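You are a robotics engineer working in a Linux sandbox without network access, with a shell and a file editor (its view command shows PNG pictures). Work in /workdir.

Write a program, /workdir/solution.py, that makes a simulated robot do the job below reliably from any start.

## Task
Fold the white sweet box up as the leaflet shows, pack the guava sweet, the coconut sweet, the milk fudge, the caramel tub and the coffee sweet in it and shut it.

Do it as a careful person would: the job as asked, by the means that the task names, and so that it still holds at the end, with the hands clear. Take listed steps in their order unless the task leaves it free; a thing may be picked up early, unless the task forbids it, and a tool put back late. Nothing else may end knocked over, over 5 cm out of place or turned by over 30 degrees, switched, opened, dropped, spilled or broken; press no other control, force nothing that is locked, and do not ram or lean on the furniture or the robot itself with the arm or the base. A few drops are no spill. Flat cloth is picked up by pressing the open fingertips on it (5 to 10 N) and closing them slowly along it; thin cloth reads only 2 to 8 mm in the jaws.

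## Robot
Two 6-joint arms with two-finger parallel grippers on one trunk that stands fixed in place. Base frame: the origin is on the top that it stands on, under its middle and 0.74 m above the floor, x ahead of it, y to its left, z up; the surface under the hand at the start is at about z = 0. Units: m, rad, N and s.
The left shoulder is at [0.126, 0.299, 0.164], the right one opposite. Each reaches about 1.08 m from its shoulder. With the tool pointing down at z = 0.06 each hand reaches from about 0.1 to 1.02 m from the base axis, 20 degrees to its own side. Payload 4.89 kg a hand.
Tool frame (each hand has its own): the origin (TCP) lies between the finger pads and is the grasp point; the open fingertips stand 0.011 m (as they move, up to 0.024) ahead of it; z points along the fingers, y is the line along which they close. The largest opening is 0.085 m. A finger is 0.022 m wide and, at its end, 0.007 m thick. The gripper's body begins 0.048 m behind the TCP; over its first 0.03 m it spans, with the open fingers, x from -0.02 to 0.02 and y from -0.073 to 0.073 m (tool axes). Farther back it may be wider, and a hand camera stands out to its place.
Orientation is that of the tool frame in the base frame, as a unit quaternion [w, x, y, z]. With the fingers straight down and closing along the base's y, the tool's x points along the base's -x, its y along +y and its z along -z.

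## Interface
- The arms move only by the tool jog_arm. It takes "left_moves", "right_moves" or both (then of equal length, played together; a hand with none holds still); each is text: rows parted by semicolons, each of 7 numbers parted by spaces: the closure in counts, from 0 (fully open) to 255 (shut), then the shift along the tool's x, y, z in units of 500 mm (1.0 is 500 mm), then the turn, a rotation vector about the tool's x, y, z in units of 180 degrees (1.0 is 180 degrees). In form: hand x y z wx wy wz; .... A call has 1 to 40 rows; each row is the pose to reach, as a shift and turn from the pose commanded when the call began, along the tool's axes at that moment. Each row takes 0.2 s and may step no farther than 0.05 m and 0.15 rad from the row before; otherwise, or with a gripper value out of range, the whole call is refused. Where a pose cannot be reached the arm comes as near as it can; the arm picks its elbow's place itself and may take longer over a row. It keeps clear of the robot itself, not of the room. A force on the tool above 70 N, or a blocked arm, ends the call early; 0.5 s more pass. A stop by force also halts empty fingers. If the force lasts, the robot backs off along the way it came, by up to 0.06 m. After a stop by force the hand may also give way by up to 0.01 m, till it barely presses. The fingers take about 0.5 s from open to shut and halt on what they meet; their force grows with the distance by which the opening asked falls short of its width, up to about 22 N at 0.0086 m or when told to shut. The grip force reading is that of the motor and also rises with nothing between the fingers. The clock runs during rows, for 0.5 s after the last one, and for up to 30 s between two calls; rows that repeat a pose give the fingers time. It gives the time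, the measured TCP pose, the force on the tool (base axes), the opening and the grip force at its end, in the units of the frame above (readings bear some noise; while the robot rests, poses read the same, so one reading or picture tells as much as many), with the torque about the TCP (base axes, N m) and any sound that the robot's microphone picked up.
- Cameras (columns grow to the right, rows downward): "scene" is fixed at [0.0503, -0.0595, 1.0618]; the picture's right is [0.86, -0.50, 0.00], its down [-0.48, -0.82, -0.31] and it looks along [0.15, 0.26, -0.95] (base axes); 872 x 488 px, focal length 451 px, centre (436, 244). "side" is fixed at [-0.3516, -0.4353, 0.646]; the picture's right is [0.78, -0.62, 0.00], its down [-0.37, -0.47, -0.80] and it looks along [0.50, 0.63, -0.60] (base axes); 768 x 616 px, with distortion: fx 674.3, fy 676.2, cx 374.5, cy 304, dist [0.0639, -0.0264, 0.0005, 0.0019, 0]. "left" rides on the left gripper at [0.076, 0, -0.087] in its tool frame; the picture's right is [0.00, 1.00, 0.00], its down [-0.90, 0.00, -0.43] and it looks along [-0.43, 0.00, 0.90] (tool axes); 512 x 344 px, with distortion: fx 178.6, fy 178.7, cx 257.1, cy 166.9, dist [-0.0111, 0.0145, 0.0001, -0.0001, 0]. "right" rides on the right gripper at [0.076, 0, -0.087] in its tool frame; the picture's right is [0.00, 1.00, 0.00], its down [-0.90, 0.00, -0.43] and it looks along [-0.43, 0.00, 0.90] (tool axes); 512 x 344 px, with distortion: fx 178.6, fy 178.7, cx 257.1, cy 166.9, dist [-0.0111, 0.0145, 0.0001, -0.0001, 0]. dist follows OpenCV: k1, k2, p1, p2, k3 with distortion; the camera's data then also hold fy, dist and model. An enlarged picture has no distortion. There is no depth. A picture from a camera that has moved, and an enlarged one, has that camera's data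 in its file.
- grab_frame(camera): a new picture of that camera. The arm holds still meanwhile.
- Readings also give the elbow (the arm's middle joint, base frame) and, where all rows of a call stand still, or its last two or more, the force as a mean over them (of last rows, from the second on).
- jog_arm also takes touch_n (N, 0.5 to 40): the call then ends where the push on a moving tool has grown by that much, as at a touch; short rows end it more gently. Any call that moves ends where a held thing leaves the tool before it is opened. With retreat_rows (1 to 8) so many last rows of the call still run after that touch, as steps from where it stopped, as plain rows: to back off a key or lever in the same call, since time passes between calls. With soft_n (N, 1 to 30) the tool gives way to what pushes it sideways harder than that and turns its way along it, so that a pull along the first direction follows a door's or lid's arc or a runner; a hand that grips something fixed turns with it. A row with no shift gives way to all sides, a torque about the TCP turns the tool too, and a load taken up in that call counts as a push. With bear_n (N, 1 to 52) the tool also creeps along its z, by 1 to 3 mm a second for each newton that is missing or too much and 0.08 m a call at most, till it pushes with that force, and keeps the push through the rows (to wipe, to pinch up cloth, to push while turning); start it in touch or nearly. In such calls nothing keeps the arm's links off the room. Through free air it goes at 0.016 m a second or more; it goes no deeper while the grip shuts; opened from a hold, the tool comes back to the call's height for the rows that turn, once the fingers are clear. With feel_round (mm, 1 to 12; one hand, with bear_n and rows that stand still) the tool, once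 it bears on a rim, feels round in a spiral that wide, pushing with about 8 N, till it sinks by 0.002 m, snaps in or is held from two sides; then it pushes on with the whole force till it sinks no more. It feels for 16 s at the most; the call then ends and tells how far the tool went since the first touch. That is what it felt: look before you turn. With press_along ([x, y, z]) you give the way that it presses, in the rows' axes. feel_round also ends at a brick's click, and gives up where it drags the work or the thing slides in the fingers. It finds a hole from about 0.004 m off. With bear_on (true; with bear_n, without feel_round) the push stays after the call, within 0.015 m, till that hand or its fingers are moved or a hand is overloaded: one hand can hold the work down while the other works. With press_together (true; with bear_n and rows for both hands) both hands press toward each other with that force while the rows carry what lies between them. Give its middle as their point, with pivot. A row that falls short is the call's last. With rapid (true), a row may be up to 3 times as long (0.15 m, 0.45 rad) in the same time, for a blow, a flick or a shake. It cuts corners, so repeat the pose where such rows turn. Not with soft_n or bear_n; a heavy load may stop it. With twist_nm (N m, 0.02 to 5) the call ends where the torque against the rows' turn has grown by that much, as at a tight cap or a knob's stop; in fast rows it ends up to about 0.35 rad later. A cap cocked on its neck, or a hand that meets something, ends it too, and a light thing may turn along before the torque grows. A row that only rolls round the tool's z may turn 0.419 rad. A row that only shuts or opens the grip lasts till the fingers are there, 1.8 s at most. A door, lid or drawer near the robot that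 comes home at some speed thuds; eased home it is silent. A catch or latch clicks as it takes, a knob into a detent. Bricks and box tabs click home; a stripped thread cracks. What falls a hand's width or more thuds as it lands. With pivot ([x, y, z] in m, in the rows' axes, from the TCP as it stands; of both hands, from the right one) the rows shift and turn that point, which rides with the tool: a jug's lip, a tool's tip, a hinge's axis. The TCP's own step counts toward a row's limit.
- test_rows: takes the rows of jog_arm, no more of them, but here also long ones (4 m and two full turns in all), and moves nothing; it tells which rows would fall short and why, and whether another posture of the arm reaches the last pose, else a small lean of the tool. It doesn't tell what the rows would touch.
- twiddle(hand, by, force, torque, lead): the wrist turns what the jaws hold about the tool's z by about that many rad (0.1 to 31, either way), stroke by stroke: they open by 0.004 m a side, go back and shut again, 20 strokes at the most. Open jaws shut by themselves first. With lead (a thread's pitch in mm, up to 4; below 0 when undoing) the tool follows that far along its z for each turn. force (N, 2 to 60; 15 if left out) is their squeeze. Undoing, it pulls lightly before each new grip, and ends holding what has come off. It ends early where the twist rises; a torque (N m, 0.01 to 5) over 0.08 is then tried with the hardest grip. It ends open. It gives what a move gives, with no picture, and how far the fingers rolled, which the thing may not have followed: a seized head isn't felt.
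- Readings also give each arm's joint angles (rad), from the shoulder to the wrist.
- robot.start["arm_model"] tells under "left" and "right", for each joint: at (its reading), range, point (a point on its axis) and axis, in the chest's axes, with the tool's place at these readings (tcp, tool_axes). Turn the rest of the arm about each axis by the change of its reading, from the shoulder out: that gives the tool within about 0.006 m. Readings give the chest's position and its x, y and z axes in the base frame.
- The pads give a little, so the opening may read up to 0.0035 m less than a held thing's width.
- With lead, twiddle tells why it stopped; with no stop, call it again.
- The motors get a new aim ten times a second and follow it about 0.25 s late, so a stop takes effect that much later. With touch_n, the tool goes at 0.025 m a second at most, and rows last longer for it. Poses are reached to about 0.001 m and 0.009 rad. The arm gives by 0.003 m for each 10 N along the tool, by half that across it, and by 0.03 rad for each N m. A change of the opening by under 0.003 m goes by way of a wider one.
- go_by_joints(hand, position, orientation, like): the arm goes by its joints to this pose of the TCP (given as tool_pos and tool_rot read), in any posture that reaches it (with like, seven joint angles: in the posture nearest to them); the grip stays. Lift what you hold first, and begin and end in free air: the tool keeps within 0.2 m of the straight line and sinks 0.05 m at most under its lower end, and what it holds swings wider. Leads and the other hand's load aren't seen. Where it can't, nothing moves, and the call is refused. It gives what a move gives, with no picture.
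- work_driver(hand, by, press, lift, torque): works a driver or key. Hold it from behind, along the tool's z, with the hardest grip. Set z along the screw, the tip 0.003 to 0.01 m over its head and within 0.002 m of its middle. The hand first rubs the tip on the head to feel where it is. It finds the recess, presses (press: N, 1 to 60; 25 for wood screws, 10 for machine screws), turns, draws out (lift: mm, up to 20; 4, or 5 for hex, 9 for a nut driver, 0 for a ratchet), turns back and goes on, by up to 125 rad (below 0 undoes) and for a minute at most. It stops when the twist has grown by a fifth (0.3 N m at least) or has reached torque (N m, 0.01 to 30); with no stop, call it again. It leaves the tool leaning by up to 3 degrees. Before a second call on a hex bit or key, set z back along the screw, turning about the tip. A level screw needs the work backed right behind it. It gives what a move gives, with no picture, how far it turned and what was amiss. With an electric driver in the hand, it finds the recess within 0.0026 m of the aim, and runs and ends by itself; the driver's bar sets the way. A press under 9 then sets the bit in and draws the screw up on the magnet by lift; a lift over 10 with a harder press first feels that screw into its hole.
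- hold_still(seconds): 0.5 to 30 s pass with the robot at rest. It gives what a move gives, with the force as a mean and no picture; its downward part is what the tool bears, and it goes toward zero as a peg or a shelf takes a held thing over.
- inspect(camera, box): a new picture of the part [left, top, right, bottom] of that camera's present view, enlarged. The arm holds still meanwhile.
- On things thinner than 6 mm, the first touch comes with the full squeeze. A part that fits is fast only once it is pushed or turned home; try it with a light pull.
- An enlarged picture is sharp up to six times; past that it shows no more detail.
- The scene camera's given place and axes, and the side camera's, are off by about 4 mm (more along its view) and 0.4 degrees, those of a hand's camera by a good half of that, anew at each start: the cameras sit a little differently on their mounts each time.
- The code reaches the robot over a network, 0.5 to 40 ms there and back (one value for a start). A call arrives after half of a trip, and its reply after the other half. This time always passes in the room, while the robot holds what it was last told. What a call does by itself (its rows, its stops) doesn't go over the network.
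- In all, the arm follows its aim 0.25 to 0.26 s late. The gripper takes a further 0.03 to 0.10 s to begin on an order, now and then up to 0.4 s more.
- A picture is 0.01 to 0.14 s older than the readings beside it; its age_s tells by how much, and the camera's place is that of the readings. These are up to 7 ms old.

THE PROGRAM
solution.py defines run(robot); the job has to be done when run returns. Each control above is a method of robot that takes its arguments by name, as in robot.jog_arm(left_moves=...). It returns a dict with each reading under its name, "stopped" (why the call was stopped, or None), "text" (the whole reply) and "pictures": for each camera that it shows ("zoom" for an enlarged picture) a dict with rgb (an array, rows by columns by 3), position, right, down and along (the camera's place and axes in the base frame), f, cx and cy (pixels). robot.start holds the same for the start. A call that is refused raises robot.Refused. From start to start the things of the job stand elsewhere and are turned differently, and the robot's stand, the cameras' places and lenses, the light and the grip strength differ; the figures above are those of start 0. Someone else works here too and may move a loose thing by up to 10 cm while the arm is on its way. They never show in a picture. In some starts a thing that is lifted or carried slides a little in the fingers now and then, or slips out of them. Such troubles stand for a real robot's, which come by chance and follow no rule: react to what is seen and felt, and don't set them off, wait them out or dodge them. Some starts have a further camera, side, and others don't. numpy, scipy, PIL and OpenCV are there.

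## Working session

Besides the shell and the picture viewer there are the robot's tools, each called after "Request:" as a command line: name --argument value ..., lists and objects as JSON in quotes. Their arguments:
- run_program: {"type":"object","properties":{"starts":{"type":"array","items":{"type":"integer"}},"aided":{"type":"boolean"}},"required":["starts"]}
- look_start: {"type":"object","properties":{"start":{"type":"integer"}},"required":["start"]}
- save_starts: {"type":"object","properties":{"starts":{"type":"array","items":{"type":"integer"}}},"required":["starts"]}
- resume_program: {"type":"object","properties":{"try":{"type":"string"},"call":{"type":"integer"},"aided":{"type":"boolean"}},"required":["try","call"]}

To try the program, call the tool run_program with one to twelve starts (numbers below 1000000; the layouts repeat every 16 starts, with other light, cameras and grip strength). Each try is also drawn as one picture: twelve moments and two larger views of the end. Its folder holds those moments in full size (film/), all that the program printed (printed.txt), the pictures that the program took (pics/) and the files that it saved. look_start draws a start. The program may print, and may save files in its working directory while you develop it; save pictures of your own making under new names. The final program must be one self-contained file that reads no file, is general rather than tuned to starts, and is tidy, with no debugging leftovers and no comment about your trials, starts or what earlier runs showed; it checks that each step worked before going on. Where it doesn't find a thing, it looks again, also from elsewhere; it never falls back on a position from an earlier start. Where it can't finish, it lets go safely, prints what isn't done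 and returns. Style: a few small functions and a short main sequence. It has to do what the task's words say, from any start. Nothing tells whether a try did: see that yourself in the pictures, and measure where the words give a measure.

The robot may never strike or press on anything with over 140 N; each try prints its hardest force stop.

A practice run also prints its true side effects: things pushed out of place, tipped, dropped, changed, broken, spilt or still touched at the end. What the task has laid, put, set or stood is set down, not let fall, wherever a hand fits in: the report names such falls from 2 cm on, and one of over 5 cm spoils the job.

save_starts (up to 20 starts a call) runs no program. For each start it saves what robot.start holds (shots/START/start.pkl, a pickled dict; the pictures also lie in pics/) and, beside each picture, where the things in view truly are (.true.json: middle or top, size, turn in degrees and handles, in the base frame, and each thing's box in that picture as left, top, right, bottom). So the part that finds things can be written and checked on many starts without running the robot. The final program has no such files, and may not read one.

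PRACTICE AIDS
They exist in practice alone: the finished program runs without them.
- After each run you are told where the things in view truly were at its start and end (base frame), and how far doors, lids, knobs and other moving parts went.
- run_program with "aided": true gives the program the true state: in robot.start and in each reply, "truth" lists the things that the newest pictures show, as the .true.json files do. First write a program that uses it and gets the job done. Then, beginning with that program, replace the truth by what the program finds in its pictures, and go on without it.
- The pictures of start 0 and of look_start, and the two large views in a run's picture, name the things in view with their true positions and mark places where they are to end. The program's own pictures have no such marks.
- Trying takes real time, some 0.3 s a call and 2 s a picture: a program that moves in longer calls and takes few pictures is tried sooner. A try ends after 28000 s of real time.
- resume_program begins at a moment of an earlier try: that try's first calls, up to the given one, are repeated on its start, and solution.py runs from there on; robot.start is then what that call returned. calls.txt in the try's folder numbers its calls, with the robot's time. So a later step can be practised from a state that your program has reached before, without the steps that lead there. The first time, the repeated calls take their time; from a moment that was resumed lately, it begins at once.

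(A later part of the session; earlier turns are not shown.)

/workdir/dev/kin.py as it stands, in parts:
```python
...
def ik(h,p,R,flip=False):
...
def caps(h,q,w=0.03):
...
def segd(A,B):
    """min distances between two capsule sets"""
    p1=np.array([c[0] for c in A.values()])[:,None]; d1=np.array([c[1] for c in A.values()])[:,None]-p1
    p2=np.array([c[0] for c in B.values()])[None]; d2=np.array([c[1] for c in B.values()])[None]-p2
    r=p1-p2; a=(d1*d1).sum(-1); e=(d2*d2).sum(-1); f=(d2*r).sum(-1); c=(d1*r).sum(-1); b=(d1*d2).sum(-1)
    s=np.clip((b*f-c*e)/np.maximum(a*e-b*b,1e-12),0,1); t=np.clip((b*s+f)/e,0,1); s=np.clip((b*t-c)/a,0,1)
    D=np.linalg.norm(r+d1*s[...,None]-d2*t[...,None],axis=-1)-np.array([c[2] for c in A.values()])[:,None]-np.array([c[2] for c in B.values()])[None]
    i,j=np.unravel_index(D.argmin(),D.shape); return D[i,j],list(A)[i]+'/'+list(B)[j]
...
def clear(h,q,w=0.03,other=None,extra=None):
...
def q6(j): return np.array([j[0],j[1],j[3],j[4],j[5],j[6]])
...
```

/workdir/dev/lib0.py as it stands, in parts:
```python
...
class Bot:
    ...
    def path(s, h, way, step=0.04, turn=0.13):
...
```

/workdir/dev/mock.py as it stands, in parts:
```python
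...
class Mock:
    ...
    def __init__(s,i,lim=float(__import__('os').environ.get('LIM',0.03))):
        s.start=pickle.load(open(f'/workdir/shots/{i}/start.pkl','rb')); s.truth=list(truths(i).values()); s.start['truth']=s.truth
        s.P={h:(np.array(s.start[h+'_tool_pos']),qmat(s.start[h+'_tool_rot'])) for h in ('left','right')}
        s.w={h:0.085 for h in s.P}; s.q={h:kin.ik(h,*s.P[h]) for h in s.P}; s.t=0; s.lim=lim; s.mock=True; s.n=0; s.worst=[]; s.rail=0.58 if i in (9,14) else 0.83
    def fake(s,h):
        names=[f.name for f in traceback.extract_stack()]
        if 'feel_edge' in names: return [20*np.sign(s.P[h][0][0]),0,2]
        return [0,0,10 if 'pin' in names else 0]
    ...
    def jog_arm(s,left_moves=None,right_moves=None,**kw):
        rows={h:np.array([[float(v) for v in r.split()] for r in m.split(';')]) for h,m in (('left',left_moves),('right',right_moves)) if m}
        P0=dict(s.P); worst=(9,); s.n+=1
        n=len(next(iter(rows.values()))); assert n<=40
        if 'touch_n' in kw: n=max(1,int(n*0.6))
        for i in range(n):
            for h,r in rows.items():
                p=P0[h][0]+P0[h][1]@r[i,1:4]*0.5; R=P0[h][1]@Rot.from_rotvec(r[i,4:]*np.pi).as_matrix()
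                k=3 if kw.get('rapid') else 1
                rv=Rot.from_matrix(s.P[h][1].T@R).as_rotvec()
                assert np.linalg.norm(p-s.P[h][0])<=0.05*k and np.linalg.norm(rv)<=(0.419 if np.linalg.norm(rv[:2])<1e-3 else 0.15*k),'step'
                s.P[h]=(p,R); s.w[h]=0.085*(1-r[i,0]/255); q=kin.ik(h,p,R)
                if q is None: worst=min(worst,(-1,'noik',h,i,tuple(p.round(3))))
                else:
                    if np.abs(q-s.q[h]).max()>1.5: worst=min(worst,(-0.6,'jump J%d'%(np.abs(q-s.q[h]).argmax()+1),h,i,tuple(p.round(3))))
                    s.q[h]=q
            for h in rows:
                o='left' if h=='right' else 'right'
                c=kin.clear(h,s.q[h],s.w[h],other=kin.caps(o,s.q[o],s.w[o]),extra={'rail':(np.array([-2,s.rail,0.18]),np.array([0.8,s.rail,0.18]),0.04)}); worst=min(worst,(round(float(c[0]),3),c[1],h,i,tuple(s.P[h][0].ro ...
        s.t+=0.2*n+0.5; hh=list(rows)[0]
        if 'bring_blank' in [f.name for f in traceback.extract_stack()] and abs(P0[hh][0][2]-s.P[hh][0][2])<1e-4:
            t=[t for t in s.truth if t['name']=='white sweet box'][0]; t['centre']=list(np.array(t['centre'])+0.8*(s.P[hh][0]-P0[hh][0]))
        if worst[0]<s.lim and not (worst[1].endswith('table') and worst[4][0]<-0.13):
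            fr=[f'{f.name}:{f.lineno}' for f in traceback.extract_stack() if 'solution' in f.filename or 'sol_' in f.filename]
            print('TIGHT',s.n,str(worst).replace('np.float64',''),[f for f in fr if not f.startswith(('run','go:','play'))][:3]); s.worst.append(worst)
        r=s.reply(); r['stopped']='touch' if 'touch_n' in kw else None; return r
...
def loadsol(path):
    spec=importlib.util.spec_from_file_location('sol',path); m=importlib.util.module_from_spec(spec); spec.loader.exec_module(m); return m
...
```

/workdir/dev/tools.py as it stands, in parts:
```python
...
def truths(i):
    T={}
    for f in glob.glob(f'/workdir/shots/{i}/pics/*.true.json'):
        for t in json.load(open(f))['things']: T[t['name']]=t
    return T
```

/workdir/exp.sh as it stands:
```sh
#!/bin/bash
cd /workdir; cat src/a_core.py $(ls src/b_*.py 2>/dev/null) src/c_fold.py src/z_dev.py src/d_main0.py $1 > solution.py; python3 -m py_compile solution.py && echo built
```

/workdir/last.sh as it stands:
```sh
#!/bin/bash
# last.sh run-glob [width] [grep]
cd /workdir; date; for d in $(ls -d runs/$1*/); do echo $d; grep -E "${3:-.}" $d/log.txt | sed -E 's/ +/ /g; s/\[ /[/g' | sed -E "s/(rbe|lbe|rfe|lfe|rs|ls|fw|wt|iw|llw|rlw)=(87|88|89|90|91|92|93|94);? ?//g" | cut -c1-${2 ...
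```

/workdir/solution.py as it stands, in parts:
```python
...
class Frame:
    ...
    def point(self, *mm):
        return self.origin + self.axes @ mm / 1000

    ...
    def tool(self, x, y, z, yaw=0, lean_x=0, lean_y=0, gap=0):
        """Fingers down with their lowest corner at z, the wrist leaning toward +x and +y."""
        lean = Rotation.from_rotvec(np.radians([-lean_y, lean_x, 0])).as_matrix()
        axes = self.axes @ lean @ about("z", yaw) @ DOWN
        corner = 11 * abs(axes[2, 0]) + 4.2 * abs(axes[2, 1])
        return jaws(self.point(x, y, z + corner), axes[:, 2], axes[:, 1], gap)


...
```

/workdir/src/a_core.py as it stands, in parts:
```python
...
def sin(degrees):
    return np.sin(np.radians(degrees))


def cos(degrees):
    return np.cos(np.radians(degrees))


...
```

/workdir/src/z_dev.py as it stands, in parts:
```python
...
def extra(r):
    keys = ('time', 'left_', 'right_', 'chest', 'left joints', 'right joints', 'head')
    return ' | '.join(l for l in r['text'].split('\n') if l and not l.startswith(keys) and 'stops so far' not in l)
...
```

```bash
cd /workdir; ./last.sh 046_start6 150 | sed -n '/pinch coffee/,/on lid/p'; ./last.sh 046_start14 150 | tail -12; tail -8 runs/046_start14/calls.txt; cat dev/k9.py; cat dev/kin.py
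```

```text
[359.4] pinch coffee sweet r: p=[250,-17,37] F=[-0.8,-0.5,-0.8] w=34.0 || BOX [101,192,2] -90 t0; lf=56; 
[362.0] above r: p=[130,160,120] F=[0.0,0.7,-1.1] w=34.0 || BOX [101,192,2] -90 t0; 
[363.5] down r: p=[131,159,34] F=[-0.5,0.9,0.6] w=34.0 || BOX [101,192,2] -90 t0; 
 [369.5] ! the right forearm leant on something, up to 6 N
[369.5] fence r: p=[209,195,42] F=[-0.3,0.2,-0.7] w=0.1 || BOX [99,192,2] -89 t0; lf=56; 
[377.0] s(90,37) l: p=[47,195,134] F=[0.3,-0.9,0.9] w=0.0 || BOX [100,192,2] -90 t0; l=36; lf=56; 
[378.1] s(90,47) l: p=[55,194,121] F=[-1.2,-0.1,0.6] w=0.0 || BOX [100,192,2] -90 t0; l=46; 
[379.4] s(90,66) l: p=[58,194,95] F=[0.7,1.1,1.3] w=0.0 || BOX [99,192,2] -90 t0; bw=90; l=65; lf=56; 
[385.1] on lid r: p=[152,195,122] F=[-0.5,-0.1,0.0] w=57.5 || BOX [99,192,2] -90 t0; bw=90; l=65; lf=56; 
[217.8] at43.4 r: p=[71,194,66] F=[-0.2,0.5,2.5] w=42.2 || BOX [0,204,1] -90 t0; iw=11; 
[218.9] at32 r: p=[72,194,57] F=[0.2,-0.6,6.2] w=35.6 || BOX [0,204,1] -90 t0; iw=26; wt=98
[220.1] at22 r: p=[72,194,48] F=[-1.0,-0.1,4.6] w=31.6 || BOX [0,204,1] -90 t0; iw=43; wt=97
[221.2] at13 r: p=[72,194,38] F=[-2.0,1.2,4.6] w=32.0 || BOX [0,204,1] -90 t0; iw=51; wt=97
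[222.1] at8 r: p=[73,194,33] F=[0.9,-0.4,5.3] w=28.0 || BOX [0,204,1] -90 t0; iw=58; wt=97
[223.3] squeeze r: p=[75,194,34] F=[8.4,-0.6,1.7] w=22.6 || BOX [0,204,2] -90 t0; iw=72; 
[224.9] squeeze r: p=[76,194,37] F=[11.2,-0.7,1.3] w=20.9 || BOX [0,204,3] -90 t1; bw=1; iw=80; wt=85
[226.0] squeeze r: p=[75,193,40] F=[10.7,-0.2,0.3] w=19.4 || BOX [0,203,5] -90 t2; bw=2; iw=86; wt=81
[227.7] squeeze r: p=[76,193,44] F=[12.1,-0.9,0.2] w=16.5 || BOX [-1,203,6] -90 t3; bw=3; iw=95; wt=75
FAILED the inner wall does not close on the ears
[227.7] end r: p=[76,193,44] F=[12.1,-0.9,0.2] w=16.5 || BOX [-1,203,6] -90 t3; bw=3; iw=95; wt=75
[227.7] end l: p=[-81,213,24] F=[-7.0,1.8,31.3] w=0.2 || BOX [-1,203,6] -90 t3; bw=3; iw=95; wt=75
89 218.9 s jog_arm
90 220.1 s jog_arm
91 221.2 s jog_arm
92 222.1 s jog_arm
93 223.3 s jog_arm
94 224.9 s jog_arm
95 226.0 s jog_arm
96 227.7 s jog_arm
import sys; sys.path.insert(0,'/workdir/dev')
import kin, numpy as np, itertools
from mock import loadsol
m=loadsol('/workdir/solution.py'); F=m.Frame
class G(m.WallGrip):
    def __init__(s,y,ly,lean): s.hand='right'; s.y=y; s.lean_y=ly; s.lean=lean
def ear(box,end,ly,lo):
    at=lambda i,b,gap,lean=0,z=15:(box.tool(-(91.5-i+gap/2),end*(81+b),z,-90,-lo*lean,ly,gap),gap)
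    return [at(-63,38,8,1),at(34,26,60,1),at(33,8,60,.6),at(31,-10,58,.2),at(26,-27,52),at(5,-27,8),at(66,-27,70),at(60,-30,70,z=45),at(52,-22,70,z=75)]
def C(h,p,gap,oc=None):
    c=kin.clear(h,kin.ik(h,p[0],p[1]),gap/1000,other=oc); return round(float(c[0]),3),c[1]
Lp=m.PARK['left']; ol=kin.caps('left',kin.ik('left',Lp[0],Lp[1]),0); Lq=m.TABLE.tool(-250,330,150,-90,-10); ol2=kin.caps('left',kin.ik('left',Lq[0],Lq[1]),0)
res=[]; ax=0.027
for y,ly,lean in itertools.product((25,35,45,55),(4,8,12,16),(16,19,22)):
    g=G(y,ly,lean); out=[C('right',g.pose(F(ax,0.192,0),h,40),40,ol)+('grab',) for h in (22,85)]
    out+=[C('right',g.pose(f,22,3,l),3,ol2)+('turn',) for f,l in ((F(0.02,0.195,-15),lean*.8),(F(-0.013,0.195,-45),lean*.55),(F(-0.013,0.195,-70),lean*.3),(F(-0.013,0.205,-90),2),(F(0.03,0.205,-90),2))]
    best=[]
    for box,end,lys in ((F(ax,0.192,0),-1,(-3,0,3,6)),(F(ax,0.153,0),1,(-13,-10,-7))):
        p=g.pose(box,22,3); oc=kin.caps('right',kin.ik('right',p[0],p[1]),0.003)
        best.append(max((min(C('left',q,gap,oc) for q,gap in ear(box,end,l,15)),l) for l in lys))
    res.append((min(min(out)[0],best[0][0][0],best[1][0][0]),y,ly,lean,min(out),best))
for r in sorted(res)[::-1][:10]: print(r)
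import numpy as np
from lib0 import rx,ry,rz,DOWN,tip,unit,Z
M=np.diag([1.,-1,1])
LO=np.array([-2.967,-1.658,0.035,-1.152,-2.967,-3.054]); HI=np.array([2.967,1.955,2.862,4.765,2.967,3.054])
BASE=np.array([0.06,-0.42,0.164])
def Rx(a): c,s=np.cos(a),np.sin(a); return np.array([[1,0,0],[0,c,-s],[0,s,c]])
def Ry(a): c,s=np.cos(a),np.sin(a); return np.array([[c,0,s],[0,1,0],[-s,0,c]])
def Rz(a): c,s=np.cos(a),np.sin(a); return np.array([[c,-s,0],[s,c,0],[0,0,1]])
def fk(h,q):
    A=Rz(q[0]); n=A[:,1]; S=BASE+0.138*n
    d1=A@[np.sin(q[1]),0,np.cos(q[1])]; d2=A@[np.sin(q[1]+q[2]),0,np.cos(q[1]+q[2])]
    E=S+0.425*d1-0.131*n; W1=E+0.392*d2; W2=W1+0.127*n
    P=A@Ry(q[1]+q[2]-q[3]); W=W2+0.1*P[:,0]
    R=P@Rx(-(q[4]-np.pi/2))@Rz(-q[5])@DOWN
    pts=dict(B=BASE,S=S,E=E,W1=W1,W2=W2,W=W,n=n,d1=d1,d2=d2,a=P[:,0],p=W+0.242*R[:,2])
    if h=='left': pts={k:M@v for k,v in pts.items()}; R=M@R@M
    pts['R']=R; return pts
def ik(h,p,R,flip=False):
    p=np.asarray(p,float)
    if h=='left': p=M@p; R=M@R@M
    W=p-0.242*R[:,2]-BASE; r=np.hypot(W[0],W[1])
    if r<0.1345: return None
    q1=np.arctan2(W[1],W[0])-np.arcsin(0.134/r)
    A=Rz(q1); Q=A.T@R@DOWN     # Ry(pitch) Rx(b) Rz(-q6)
    z=Q[:,2]; b=-np.arcsin(np.clip(z[1],-1,1)); pitch=np.arctan2(z[0],z[2])
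    if flip: b=np.pi-b; pitch+=np.pi
    q5=(np.pi/2-b+np.pi)%(2*np.pi)-np.pi
    T=(Ry(pitch)@Rx(b)).T@Q; q6=-np.arctan2(T[1,0],T[0,0])
    w=A.T@W-0.1*Ry(pitch)[:,0]; d2=w[0]**2+w[2]**2
    c=(d2-0.425**2-0.392**2)/(2*0.425*0.392)
    if abs(c)>1: return None
    q3=np.arccos(c); q2=np.arctan2(w[0],w[2])-np.arctan2(0.392*np.sin(q3),0.425+0.392*c)
    q4=(q2+q3-pitch-1.8+np.pi)%(2*np.pi)-np.pi+1.8
    return np.array([(q1+np.pi)%(2*np.pi)-np.pi,q2,q3,q4,q5,q6])
def caps(h,q,w=0.03):
    k=fk(h,q); n=k['n']; R=k['R']; p=k['p']; t=lambda *v:p+R@np.array(v)
    C={'base':(k['B']-[0,0,0.12],k['B']+[0,0,0.02],0.068),
       'shoulder':(k['S']-0.10*n,k['S']+0.02*n,0.062),
       'upper':(k['S'],k['S']+0.4*k['d1'],0.05),
       'elbow':(k['E']+0.02*n,k['E']+0.14*n,0.058),
       'fore':(k['E'],k['W1'],0.04),
       'w1':(k['W1']-0.02*n,k['W1']+0.12*n,0.041),
       'w2':(k['W2']-0.01*k['a'],k['W2']+0.11*k['a'],0.041),
       'w3':(k['W']-0.02*R[:,2],t(0,0,-0.10),0.041),
       'cam':(t(0.04,0,-0.11),t(0.08,0,-0.10),0.026),
       'palm':(t(0,-0.040-0.12*w,-0.065),t(0,0.040+0.12*w,-0.065),0.024),
       'knuck':(t(0,-w/2-0.015,-0.035),t(0,w/2+0.015,-0.035),0.017),
       'f1':(t(0,-w/2-.003,-0.02),t(0,-w/2-.003,tip(w)-0.01),0.011),'f2':(t(0,w/2+.003,-0.02),t(0,w/2+.003,tip(w)-0.01),0.011)}
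    return C
POLE={'foot':(np.array([0,0,0.]),np.array([0,0,0.03]),0.052),'bracket':(np.array([-0.085,0,0.088]),np.array([0.04,0,0.088]),0.032),'tube':(np.array([0,0,0.1]),np.array([-0.2,0,0.94]),0.021)}
def segd(A,B):
    """min distances between two capsule sets"""
    p1=np.array([c[0] for c in A.values()])[:,None]; d1=np.array([c[1] for c in A.values()])[:,None]-p1
    p2=np.array([c[0] for c in B.values()])[None]; d2=np.array([c[1] for c in B.values()])[None]-p2
    r=p1-p2; a=(d1*d1).sum(-1); e=(d2*d2).sum(-1); f=(d2*r).sum(-1); c=(d1*r).sum(-1); b=(d1*d2).sum(-1)
    s=np.clip((b*f-c*e)/np.maximum(a*e-b*b,1e-12),0,1); t=np.clip((b*s+f)/e,0,1); s=np.clip((b*t-c)/a,0,1)
    D=np.linalg.norm(r+d1*s[...,None]-d2*t[...,None],axis=-1)-np.array([c[2] for c in A.values()])[:,None]-np.array([c[2] for c in B.values()])[None]
    i,j=np.unravel_index(D.argmin(),D.shape); return D[i,j],list(A)[i]+'/'+list(B)[j]
def sub(C,*k): return {n:C[n] for n in k}
HAND=('w3','cam','palm','knuck','f1','f2')
def clear(h,q,w=0.03,other=None,extra=None):
    if q is None: return -1,'noik'
    m=np.minimum(q-LO,HI-q)
    if m.min()<0: return -0.5,'J%d'%(m.argmin()+1)
    C=caps(h,q,w)
    d,n=segd(C,POLE)
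    out=[(d+0.03,n),segd(sub(C,'w1','w2',*HAND),sub(C,'base','shoulder','upper')),segd(sub(C,'cam','palm','knuck','f1','f2'),sub(C,'fore')),segd(sub(C,'cam','knuck','f1','f2'),sub(C,'w1'))]
    lo=min(((min(C[n][0][2],C[n][1][2])-C[n][2]+0.03),n+'/table') for n in ('w1','w2','w3','cam','palm')); out.append(lo)
    if other is not None: d,n=segd(C,other); out.append((d,n+'(o)'))
    if extra is not None: out.append(segd(C,extra))
    return min(out)
def q6(j): return np.array([j[0],j[1],j[3],j[4],j[5],j[6]])
def q7(q): return [float(v) for v in (q[0],q[1],0,q[2],q[3],q[4],q[5])]
```

```bash
cd /workdir; python3 - <<'E'
import sys; sys.path.insert(0,'dev')
from tools import *
for i in range(16):
    T=truths(i); t=T.get('sweet box leaflet'); b=T['sweets board']; x=T['white sweet box']
    print(i, t['centre'], t['yaw'], t.get('size'), t.get('tilt'), '| board', b['centre'], b['yaw'], '| box', x['centre'], x['yaw'])
print(t)
E
```

```text
0 [0.523, 0.116, 0.133] -101.0 [0.42, 0.193, 0.265] 0 | board [0.301, 0.037, 0.005] 87.0 | box [0.09, 0.171, 0.002] 170.0
1 [0.509, 0.083, 0.133] -88.0 [0.42, 0.193, 0.265] 0 | board [0.307, 0.118, 0.005] -93.0 | box [0.097, 0.189, 0.002] 177.0
2 [0.437, 0.12, 0.133] -93.0 [0.42, 0.193, 0.265] 0 | board [0.254, 0.166, 0.005] -88.0 | box [0.011, 0.196, 0.002] 162.0
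3 [0.529, 0.156, 0.133] -90.0 [0.42, 0.193, 0.265] 0 | board [0.327, 0.123, 0.005] -91.0 | box [0.107, 0.16, 0.002] 172.0
4 [0.472, 0.198, 0.133] -91.0 [0.42, 0.193, 0.265] 0 | board [0.265, 0.167, 0.005] -93.0 | box [0.02, 0.185, 0.002] 177.0
5 [0.452, 0.111, 0.133] -91.0 [0.42, 0.193, 0.265] 0 | board [0.275, 0.164, 0.005] -92.0 | box [0.061, 0.247, 0.002] 170.0
6 [0.455, 0.163, 0.133] -103.0 [0.42, 0.193, 0.265] 0 | board [0.252, 0.169, 0.005] -90.0 | box [0.011, 0.201, 0.002] 162.0
7 [0.471, 0.202, 0.133] -79.0 [0.42, 0.193, 0.265] 0 | board [0.254, 0.172, 0.005] -93.0 | box [0.014, 0.187, 0.002] -178.0
8 [0.465, 0.215, 0.133] -82.0 [0.42, 0.193, 0.265] 0 | board [0.254, 0.173, 0.005] -90.0 | box [0.059, 0.153, 0.002] 176.0
9 [0.44, -0.148, 0.133] -89.0 [0.42, 0.193, 0.265] 0 | board [0.275, -0.136, 0.005] -92.0 | box [0.047, -0.157, 0.002] 180.0
10 [0.511, 0.136, 0.133] -93.0 [0.42, 0.193, 0.265] 0 | board [0.315, 0.17, 0.005] -90.0 | box [0.114, 0.175, 0.002] 179.0
11 [0.442, 0.116, 0.133] -84.0 [0.42, 0.193, 0.265] 0 | board [0.263, 0.176, 0.005] -93.0 | box [0.046, 0.199, 0.002] 163.0
12 [0.513, 0.045, 0.133] -73.0 [0.42, 0.193, 0.265] 0 | board [0.298, 0.117, 0.005] -90.0 | box [0.085, 0.176, 0.002] -179.0
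13 [0.444, 0.213, 0.133] -87.0 [0.42, 0.193, 0.265] 0 | board [0.255, 0.288, 0.005] 86.0 | box [0.032, 0.201, 0.002] 156.0
14 [0.44, -0.107, 0.133] -88.0 [0.42, 0.193, 0.265] 0 | board [0.26, -0.136, 0.005] -85.0 | box [0.026, -0.148, 0.002] -179.0
15 [0.517, 0.21, 0.133] -85.0 [0.42, 0.193, 0.265] 0 | board [0.322, 0.168, 0.005] -90.0 | box [0.07, 0.223, 0.002] -160.0
{'name': 'sweet box leaflet', 'centre': [0.517, 0.21, 0.133], 'size': [0.42, 0.193, 0.265], 'yaw': -85.0, 'tilt': 0, 'foot_top_z': [0.0, 0.265], 'box': [-33, 108, 239, 346]}
```

View /workdir/runs/046_start6/film.png

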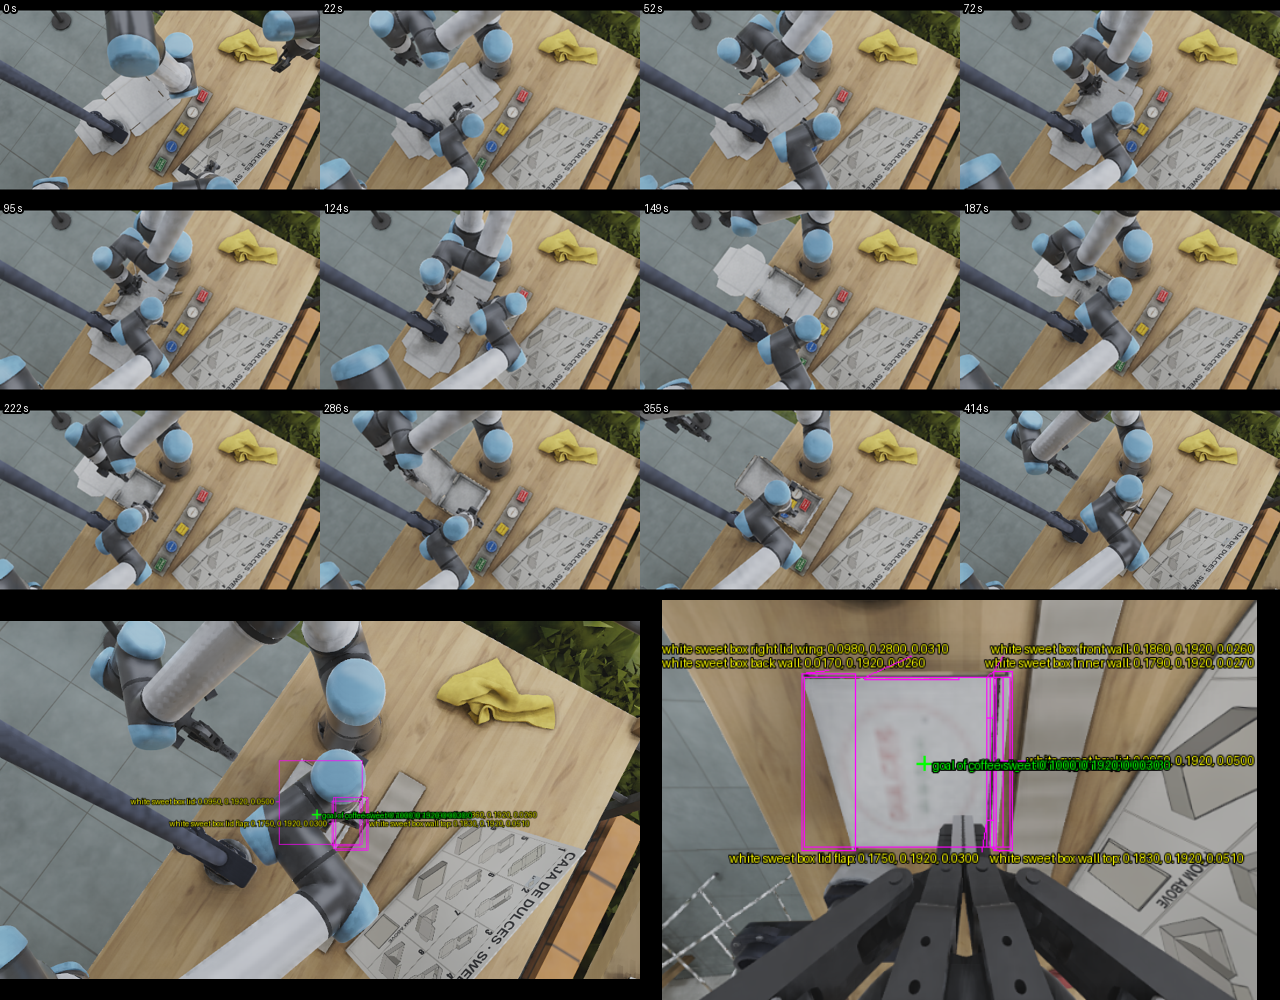

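```bash
cd /workdir; python3 - <<'E'
s=open('dev/mock.py').read()
s=s.replace("s.rail=0.58 if i in (9,14) else 0.83","""s.rail=0.58 if i in (9,14) else 0.83
        t=truths(i)['sweet box leaflet']; a=np.radians(t['yaw']); u=np.array([np.cos(a),np.sin(a),0]); v=np.array([-np.sin(a),np.cos(a),0]); c=np.array(t['centre'])
        s.extra={'rail':(np.array([-2,s.rail,0.18]),np.array([0.8,s.rail,0.18]),0.04)}
        for k in np.linspace(-.5,.5,14): m=c+v*0.193*k+[0,0,0.265*k]; s.extra['leaf%.1f'%k]=(m-0.21*u,m+0.21*u,0.004)""")
s=s.replace("extra={'rail':(np.array([-2,s.rail,0.18]),np.array([0.8,s.rail,0.18]),0.04)}","extra=s.extra")
open('dev/mock.py','w').write(s)
E
LIM=0.04 python3 dev/mock.py 6 2>&1 | cut -c1-170 | tail -32;  python3 - <<'E'
import sys,json; sys.path.insert(0,'/workdir/dev')
import kin,numpy as np
for l in open('/workdir/runs/046_start6/states.txt'):
    r=json.loads(l)
    if 362<r['time']<371 and 'tag' not in r:
        C=kin.caps('right',kin.q6(r['right_joint angles']),0.03); L=kin.caps('left',kin.q6(r['left_joint angles']),0.03)
        print(r['time'],kin.segd(C,kin.POLE),kin.segd(C,L),{k:np.round(C[k][1],2).tolist() for k in ('fore','w1','w2')})
E
```

```text
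Traceback (most recent call last):
  File "/workdir/dev/mock.py", line 65, in <module>
    else: r=Mock(int(a))
            ~~~~^^^^^^^^
  File "/workdir/dev/mock.py", line 13, in __init__
    s.extra=s.extra
            ^^^^^^^
AttributeError: 'Mock' object has no attribute 'extra'
363.5 (np.float64(0.056198196476293025), 'w2/tube') (np.float64(0.13740593627533618), 'cam/base') {'fore': [0.21, -0.06, 0.23], 'w1': [0.1, -0.01, 0.23], 'w2': [0.14, 0.09, 0.26]}
365.2 (np.float64(0.07450391504761457), 'w2/tube') (np.float64(0.1444694957028649), 'cam/base') {'fore': [0.21, -0.06, 0.31], 'w1': [0.1, -0.01, 0.31], 'w2': [0.13, 0.08, 0.35]}
369.5 (np.float64(0.14950348549212342), 'elbow/tube') (np.float64(0.17083629628157174), 'palm/base') {'fore': [0.41, 0.05, 0.27], 'w1': [0.32, 0.12, 0.27], 'w2': [0.37, 0.2, 0.22]}
```

```bash
cd /workdir; python3 - <<'E'
s=open('dev/mock.py').read()
s=s.replace("s.extra=s.extra","s.extra={'rail':(np.array([-2,s.rail,0.18]),np.array([0.8,s.rail,0.18]),0.04)}")
open('dev/mock.py','w').write(s)
E
LIM=0.04 python3 dev/mock.py 6 2>&1 | cut -c1-170 | tail -32; grep -n "leant" -B3 -A3 runs/046_start6/printed.txt; sed -n '/^def lower_lid/,/^def tuck/p' solution.py | head -8
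```

```text
TIGHT 43 (0.037, 'w1/w3(o)', 'left', 4, ((-0.032), (0.14), (0.028))) ['job:636', 'fold_ear:347']
TIGHT 54 (0.034, 'palm/bracket', 'right', 1, ((0.036), (0.103), (0.046))) ['job:641', 'release:254']
TIGHT 57 (0.038, 'palm/bracket', 'right', 8, ((0.056), (0.092), (0.055))) ['job:643', 'fold_ear:336']
TIGHT 58 (0.038, 'cam/bracket', 'right', 4, ((0.105), (0.047), (0.037))) ['job:643', 'fold_ear:339']
TIGHT 69 (0.037, 'w2/fore(o)', 'right', 5, ((0.109), (0.205), (0.115))) ['job:644', 'raise_front:367']
TIGHT 76 (0.038, 'w3/w1(o)', 'right', 1, ((0.069), (0.193), (0.045))) ['job:644', 'roll_over:387']
TIGHT 77 (0.038, 'w3/w1(o)', 'right', 0, ((0.069), (0.193), (0.041))) ['job:644', 'roll_over:387']
TIGHT 78 (0.039, 'w3/w1(o)', 'right', 0, ((0.07), (0.193), (0.031))) ['job:644', 'roll_over:387']
TIGHT 79 (0.038, 'w3/w1(o)', 'right', 0, ((0.069), (0.193), (0.033))) ['job:644', 'roll_over:391']
TIGHT 80 (0.039, 'w3/w1(o)', 'right', 0, ((0.07), (0.193), (0.033))) ['job:644', 'roll_over:397']
TIGHT 88 (0.037, 'cam/bracket', 'right', 5, ((0.079), (0.157), (0.043))) ['job:645', 'grip_front:264', 'pinch:216']
TIGHT 101 (0.039, 'w1/tube', 'left', 3, ((-0.162), (0.073), (0.157))) ['job:648', 'fold_wing:448']
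TIGHT 127 (0.036, 'f2/leaf-0.5', 'right', 3, ((0.251), (0.079), (0.028))) ['job:652', 'pack:604', 'pinch:216']
TIGHT 132 (0.026, 'f2/leaf-0.5', 'right', 3, ((0.251), (-0.018), (0.034))) ['job:652', 'pack:604', 'pinch:216']
TIGHT 136 (0.031, 'w1/leaf0.3', 'right', 16, ((0.22), (0.195), (0.043))) ['job:654', 'lower_lid:499']
TIGHT 141 (0.034, 'w1/leaf0.5', 'right', 1, ((0.24), (0.195), (0.07))) ['job:654', 'lower_lid:508']
TIGHT 142 (0.032, 'f1/f2(o)', 'right', 4, ((0.152), (0.195), (0.123))) ['job:654', 'tuck_flap:518']
start 6 time 388 calls 157
def lower_lid(arms, box):
    """The left hand pushes the lid over while the right one keeps the box from sliding."""
    def fence(off, z):
        return box.tool(0, 94.4 + off, z, 90, 0, 40)

    arms.go("right", fence(30, 100), STAY, fence(10, 18), fence(0, 18), STAY)
    say(arms, 'fence', 'right')  # dev
    arms.go("left", behind_lid(box, 35, 0, 250, 8), behind_lid(box, 0, 0, 230, 0, 10), behind_lid(box, 0, 0, 140, 0, 10),
```

```bash
cd /workdir; for px in 0.085 0.07; do sed -i -E "s/px = min\([0-9.]+, edge/px = min($px, edge/" src/d_main0.py; ./exp.sh; echo px $px; LIM=0.05 python3 dev/mock.py 6 2 2>&1 | grep -E "pack|lower_lid|tuck|carry_by|release_front" | cut -c1-150; done
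```

```text
built
px 0.085
TIGHT 91 (0.041, 'cam/bracket', 'right', 0, ((0.087), (0.154), (0.044))) ['job:647', 'carry_by_front:269']
TIGHT 119 (0.045, 'cam/base(o)', 'right', 1, ((0.054), (0.24), (0.044))) ['job:652', 'pack:606']
TIGHT 120 (0.045, 'cam/base(o)', 'right', 0, ((0.054), (0.24), (0.032))) ['job:652', 'pack:607']
TIGHT 124 (0.046, 'w2/tube', 'right', 2, ((0.054), (0.191), (0.035))) ['job:652', 'pack:606']
TIGHT 125 (0.046, 'w2/tube', 'right', 0, ((0.054), (0.191), (0.032))) ['job:652', 'pack:607']
TIGHT 127 (0.036, 'f2/leaf-0.5', 'right', 3, ((0.251), (0.079), (0.028))) ['job:652', 'pack:604', 'pinch:216']
TIGHT 129 (0.045, 'w2/tube', 'right', 3, ((0.054), (0.143), (0.031))) ['job:652', 'pack:606']
TIGHT 130 (0.045, 'w2/tube', 'right', 0, ((0.054), (0.143), (0.03))) ['job:652', 'pack:607']
TIGHT 132 (0.026, 'f2/leaf-0.5', 'right', 3, ((0.251), (-0.018), (0.034))) ['job:652', 'pack:604', 'pinch:216']
TIGHT 136 (0.04, 'w1/leaf0.3', 'right', 16, ((0.205), (0.195), (0.043))) ['job:654', 'lower_lid:499']
TIGHT 138 (0.046, 'palm/fore', 'left', 12, ((0.02), (0.195), (0.151))) ['job:654', 'lower_lid:504']
TIGHT 139 (0.046, 'palm/fore', 'left', 0, ((0.036), (0.195), (0.128))) ['job:654', 'lower_lid:504']
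TIGHT 140 (0.048, 'palm/fore', 'left', 0, ((0.042), (0.195), (0.111))) ['job:654', 'lower_lid:504']
TIGHT 141 (0.043, 'w1/leaf0.4', 'right', 1, ((0.225), (0.195), (0.07))) ['job:654', 'lower_lid:508']
TIGHT 142 (0.032, 'f1/f2(o)', 'right', 4, ((0.137), (0.195), (0.123))) ['job:654', 'tuck_flap:518']
TIGHT 143 (0.043, 'palm/table', 'left', 3, ((-0.036), (0.195), (0.046))) ['job:654', 'tuck_flap:520']
TIGHT 156 (0.047, 'palm/table', 'left', 0, ((-0.056), (0.195), (0.05))) ['job:654', 'tuck_flap:529']
TIGHT 91 (0.039, 'cam/bracket', 'right', 0, ((0.084), (0.154), (0.044))) ['job:647', 'carry_by_front:269']
TIGHT 117 (0.048, 'f2/leaf-0.5', 'right', 3, ((0.251), (0.251), (0.031))) ['job:652', 'pack:604', 'pinch:216']
TIGHT 119 (0.045, 'cam/base(o)', 'right', 1, ((0.054), (0.24), (0.044))) ['job:652', 'pack:606']
TIGHT 120 (0.045, 'cam/base(o)', 'right', 0, ((0.054), (0.24), (0.032))) ['job:652', 'pack:607']
TIGHT 122 (0.043, 'f2/leaf-0.5', 'right', 3, ((0.254), (0.163), (0.031))) ['job:652', 'pack:604', 'pinch:216']
TIGHT 124 (0.046, 'w2/tube', 'right', 2, ((0.054), (0.191), (0.035))) ['job:652', 'pack:606']
TIGHT 125 (0.046, 'w2/tube', 'right', 0, ((0.054), (0.191), (0.032))) ['job:652', 'pack:607']
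TIGHT 127 (0.033, 'f2/leaf-0.5', 'right', 3, ((0.257), (0.076), (0.028))) ['job:652', 'pack:604', 'pinch:216']
TIGHT 129 (0.045, 'w2/tube', 'right', 3, ((0.054), (0.143), (0.031))) ['job:652', 'pack:606']
TIGHT 130 (0.045, 'w2/tube', 'right', 0, ((0.054), (0.143), (0.03))) ['job:652', 'pack:607']
TIGHT 132 (0.035, 'f2/leaf-0.5', 'right', 3, ((0.26), (-0.021), (0.034))) ['job:652', 'pack:604', 'pinch:216']
TIGHT 136 (0.046, 'w1/leaf0.3', 'right', 16, ((0.205), (0.195), (0.043))) ['job:654', 'lower_lid:499']
TIGHT 138 (0.046, 'palm/fore', 'left', 12, ((0.02), (0.195), (0.151))) ['job:654', 'lower_lid:504']
TIGHT 139 (0.046, 'palm/fore', 'left', 0, ((0.036), (0.195), (0.128))) ['job:654', 'lower_lid:504']
TIGHT 140 (0.048, 'palm/fore', 'left', 0, ((0.042), (0.195), (0.111))) ['job:654', 'lower_lid:504']
TIGHT 141 (0.049, 'w1/leaf0.4', 'right', 1, ((0.225), (0.195), (0.07))) ['job:654', 'lower_lid:508']
TIGHT 142 (0.032, 'f1/f2(o)', 'right', 4, ((0.137), (0.195), (0.123))) ['job:654', 'tuck_flap:518']
TIGHT 143 (0.043, 'palm/table', 'left', 3, ((-0.036), (0.195), (0.046))) ['job:654', 'tuck_flap:520']
TIGHT 156 (0.047, 'palm/table', 'left', 0, ((-0.056), (0.195), (0.05))) ['job:654', 'tuck_flap:529']
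built
px 0.07
TIGHT 91 (0.041, 'cam/bracket', 'right', 0, ((0.087), (0.154), (0.044))) ['job:647', 'carry_by_front:269']
TIGHT 119 (0.041, 'w2/tube', 'right', 2, ((0.039), (0.24), (0.036))) ['job:652', 'pack:606']
TIGHT 120 (0.041, 'w2/tube', 'right', 0, ((0.039), (0.24), (0.032))) ['job:652', 'pack:607']
TIGHT 124 (0.036, 'w2/tube', 'right', 2, ((0.039), (0.191), (0.035))) ['job:652', 'pack:606']
TIGHT 125 (0.036, 'w2/tube', 'right', 0, ((0.039), (0.191), (0.032))) ['job:652', 'pack:607']
TIGHT 127 (0.036, 'f2/leaf-0.5', 'right', 3, ((0.251), (0.079), (0.028))) ['job:652', 'pack:604', 'pinch:216']
TIGHT 129 (0.035, 'w2/tube', 'right', 2, ((0.039), (0.143), (0.033))) ['job:652', 'pack:606']
TIGHT 130 (0.034, 'w2/tube', 'right', 0, ((0.039), (0.143), (0.03))) ['job:652', 'pack:607']
TIGHT 132 (0.026, 'f2/leaf-0.5', 'right', 3, ((0.251), (-0.018), (0.034))) ['job:652', 'pack:604', 'pinch:216']
TIGHT 138 (0.048, 'palm/fore', 'left', 13, ((0.011), (0.195), (0.143))) ['job:654', 'lower_lid:504']
TIGHT 139 (0.048, 'palm/fore', 'left', 0, ((0.021), (0.195), (0.128))) ['job:654', 'lower_lid:504']
TIGHT 142 (0.032, 'f1/f2(o)', 'right', 4, ((0.122), (0.195), (0.123))) ['job:654', 'tuck_flap:518']
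TIGHT 143 (0.043, 'palm/table', 'left', 3, ((-0.051), (0.195), (0.046))) ['job:654', 'tuck_flap:520']
TIGHT 156 (0.047, 'palm/table', 'left', 0, ((-0.071), (0.195), (0.05))) ['job:654', 'tuck_flap:529']
TIGHT 91 (0.039, 'cam/bracket', 'right', 0, ((0.084), (0.154), (0.044))) ['job:647', 'carry_by_front:269']
TIGHT 117 (0.048, 'f2/leaf-0.5', 'right', 3, ((0.251), (0.251), (0.031))) ['job:652', 'pack:604', 'pinch:216']
TIGHT 119 (0.041, 'w2/tube', 'right', 2, ((0.039), (0.24), (0.036))) ['job:652', 'pack:606']
TIGHT 120 (0.041, 'w2/tube', 'right', 0, ((0.039), (0.24), (0.032))) ['job:652', 'pack:607']
TIGHT 122 (0.043, 'f2/leaf-0.5', 'right', 3, ((0.254), (0.163), (0.031))) ['job:652', 'pack:604', 'pinch:216']
TIGHT 124 (0.036, 'w2/tube', 'right', 2, ((0.039), (0.191), (0.035))) ['job:652', 'pack:606']
TIGHT 125 (0.036, 'w2/tube', 'right', 0, ((0.039), (0.191), (0.032))) ['job:652', 'pack:607']
TIGHT 127 (0.033, 'f2/leaf-0.5', 'right', 3, ((0.257), (0.076), (0.028))) ['job:652', 'pack:604', 'pinch:216']
TIGHT 129 (0.035, 'w2/tube', 'right', 2, ((0.039), (0.143), (0.033))) ['job:652', 'pack:606']
TIGHT 130 (0.034, 'w2/tube', 'right', 0, ((0.039), (0.143), (0.03))) ['job:652', 'pack:607']
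TIGHT 132 (0.035, 'f2/leaf-0.5', 'right', 3, ((0.26), (-0.021), (0.034))) ['job:652', 'pack:604', 'pinch:216']
TIGHT 138 (0.048, 'palm/fore', 'left', 13, ((0.011), (0.195), (0.143))) ['job:654', 'lower_lid:504']
TIGHT 139 (0.048, 'palm/fore', 'left', 0, ((0.021), (0.195), (0.128))) ['job:654', 'lower_lid:504']
TIGHT 142 (0.032, 'f1/f2(o)', 'right', 4, ((0.122), (0.195), (0.123))) ['job:654', 'tuck_flap:518']
TIGHT 143 (0.043, 'palm/table', 'left', 3, ((-0.051), (0.195), (0.046))) ['job:654', 'tuck_flap:520']
TIGHT 156 (0.047, 'palm/table', 'left', 0, ((-0.071), (0.195), (0.05))) ['job:654', 'tuck_flap:529']
```

```bash
cd /workdir; sed -i -E "s/px = min\([0-9.]+, edge/px = min(0.078, edge/" src/d_main0.py; cat > dev/k10.py <<'E'
import sys; sys.path.insert(0,'/workdir/dev')
import kin, numpy as np, itertools
from mock import loadsol
m=loadsol('/workdir/solution.py'); F=m.Frame
def ear(box,end,ly,lo):
    at=lambda i,b,gap,lean=0,z=11:(box.tool(-(91.5-i+gap/2),end*(81+b),z,-90,-lo*lean,ly,gap),gap)
    return [at(20,-27,40,z=30),at(-58,22,8,1),at(14,42,38,1),at(34,26,60,1),at(33,8,60,.6),at(31,-10,58,.2),at(26,-27,52),at(5,-27,8),at(66,-27,70),at(60,-30,70,z=45),at(52,-22,70,z=75)]
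def C(h,p,gap,oc=None):
    c=kin.clear(h,kin.ik(h,p[0],p[1]),gap/1000,other=oc); return round(float(c[0]),3),c[1]
for ax in (0.027,):
  for by in (0.192,0.175,0.153):
    box=F(ax,by,0)
    for end,lys in ((-1,(0,3,6,10)),(1,(-16,-12,-8))):
        Ls={l:[(kin.caps('left',kin.ik('left',*q[:2]),g/1000)) for q,g in ear(box,end,l,15)] for l in lys if all(kin.ik('left',*q[:2]) is not None for q,g in ear(box,end,l,15))}
        own={l:min(C('left',q,g) for q,g in ear(box,end,l,15)) for l in lys}
        res=[]
        for x,y,yaw,lx,ly in itertools.product((35,50),(-30,0,30,55),(160,180),(20,28,34),(-15,0,15)):
            if x+49*np.tan(np.radians(lx))>77: continue
            spot=F(*box.point(x,y,0)[:2],0); p=spot.tool(0,0,3,yaw,lx,ly); q=kin.ik('right',*p[:2])
            o=C('right',p,0)
            if o[0]<0.03: continue
            R=kin.caps('right',q,0)
            b=max((min(own[l][0],min(round(float(kin.segd(c,R)[0]),3) for c in Ls[l])),l) for l in Ls)
            res.append((min(b[0],o[0]),x,y,yaw,lx,ly,b,o))
        print(by,end,own)
        for r in sorted(res)[::-1][:4]: print('   ',r)
E
./exp.sh; time python3 dev/k10.py
```

```text
built
0.192 -1 {0: (0.04, 'w3/bracket'), 3: (0.045, 'w3/bracket'), 6: (0.047, 'w1/base'), 10: (0.026, 'w1/base')}
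    (0.047, 50, 55, 180, 28, -15, (0.047, 6), (0.081, 'palm/table'))
    (0.047, 50, 55, 160, 28, -15, (0.047, 6), (0.077, 'cam/table'))
    (0.047, 50, 30, 180, 28, -15, (0.047, 6), (0.081, 'palm/table'))
    (0.047, 50, 0, 180, 28, 0, (0.047, 6), (0.084, 'cam/table'))
0.192 1 {-16: (0.021, 'cam/shoulder'), -12: (0.015, 'cam/shoulder'), -8: (0.005, 'cam/shoulder')}
    (0.021, 50, 55, 180, 28, 0, (0.021, -16), (0.084, 'cam/table'))
    (0.021, 50, 55, 180, 28, -15, (0.021, -16), (0.081, 'palm/table'))
    (0.021, 50, 55, 180, 20, -15, (0.021, -16), (0.084, 'palm/table'))
    (0.021, 50, 55, 160, 28, 0, (0.021, -16), (0.086, 'palm/table'))
0.175 -1 {0: (0.026, 'w3/bracket'), 3: (0.031, 'w3/bracket'), 6: (0.036, 'palm/bracket'), 10: (0.041, 'f2/foot')}
    (0.041, 50, 55, 180, 28, -15, (0.041, 10), (0.081, 'palm/table'))
    (0.041, 50, 55, 160, 28, -15, (0.041, 10), (0.077, 'cam/table'))
    (0.041, 50, 30, 180, 28, 0, (0.041, 10), (0.084, 'cam/table'))
    (0.041, 50, 30, 180, 28, -15, (0.041, 10), (0.081, 'palm/table'))
0.175 1 {-16: (0.034, 'cam/shoulder'), -12: (0.029, 'cam/shoulder'), -8: (0.023, 'cam/shoulder')}
    (0.034, 50, 55, 180, 28, 0, (0.034, -16), (0.084, 'cam/table'))
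    (0.034, 50, 55, 180, 28, -15, (0.034, -16), (0.081, 'palm/table'))
    (0.034, 50, 55, 180, 20, -15, (0.034, -16), (0.084, 'palm/table'))
    (0.034, 50, 55, 160, 28, 0, (0.034, -16), (0.086, 'palm/table'))
0.153 -1 {0: (0.006, 'palm/bracket'), 3: (0.01, 'palm/bracket'), 6: (0.015, 'palm/bracket'), 10: (0.02, 'palm/bracket')}
    (0.02, 50, 55, 180, 28, 0, (0.02, 10), (0.084, 'cam/table'))
    (0.02, 50, 55, 180, 28, -15, (0.02, 10), (0.081, 'palm/table'))
    (0.02, 50, 55, 180, 20, -15, (0.02, 10), (0.084, 'palm/table'))
    (0.02, 50, 55, 160, 28, 0, (0.02, 10), (0.086, 'palm/table'))
0.153 1 {-16: (0.052, 'cam/shoulder'), -12: (0.046, 'cam/shoulder'), -8: (0.041, 'cam/shoulder')}
    (0.052, 50, 30, 180, 28, -15, (0.052, -16), (0.081, 'palm/table'))
    (0.052, 50, 30, 160, 28, -15, (0.052, -16), (0.077, 'cam/table'))
    (0.052, 50, 0, 180, 28, 0, (0.052, -16), (0.084, 'cam/table'))
    (0.052, 50, 0, 180, 28, -15, (0.052, -16), (0.081, 'palm/table'))
real	0m4.182s
user	0m4.179s
sys	0m0.043s
```

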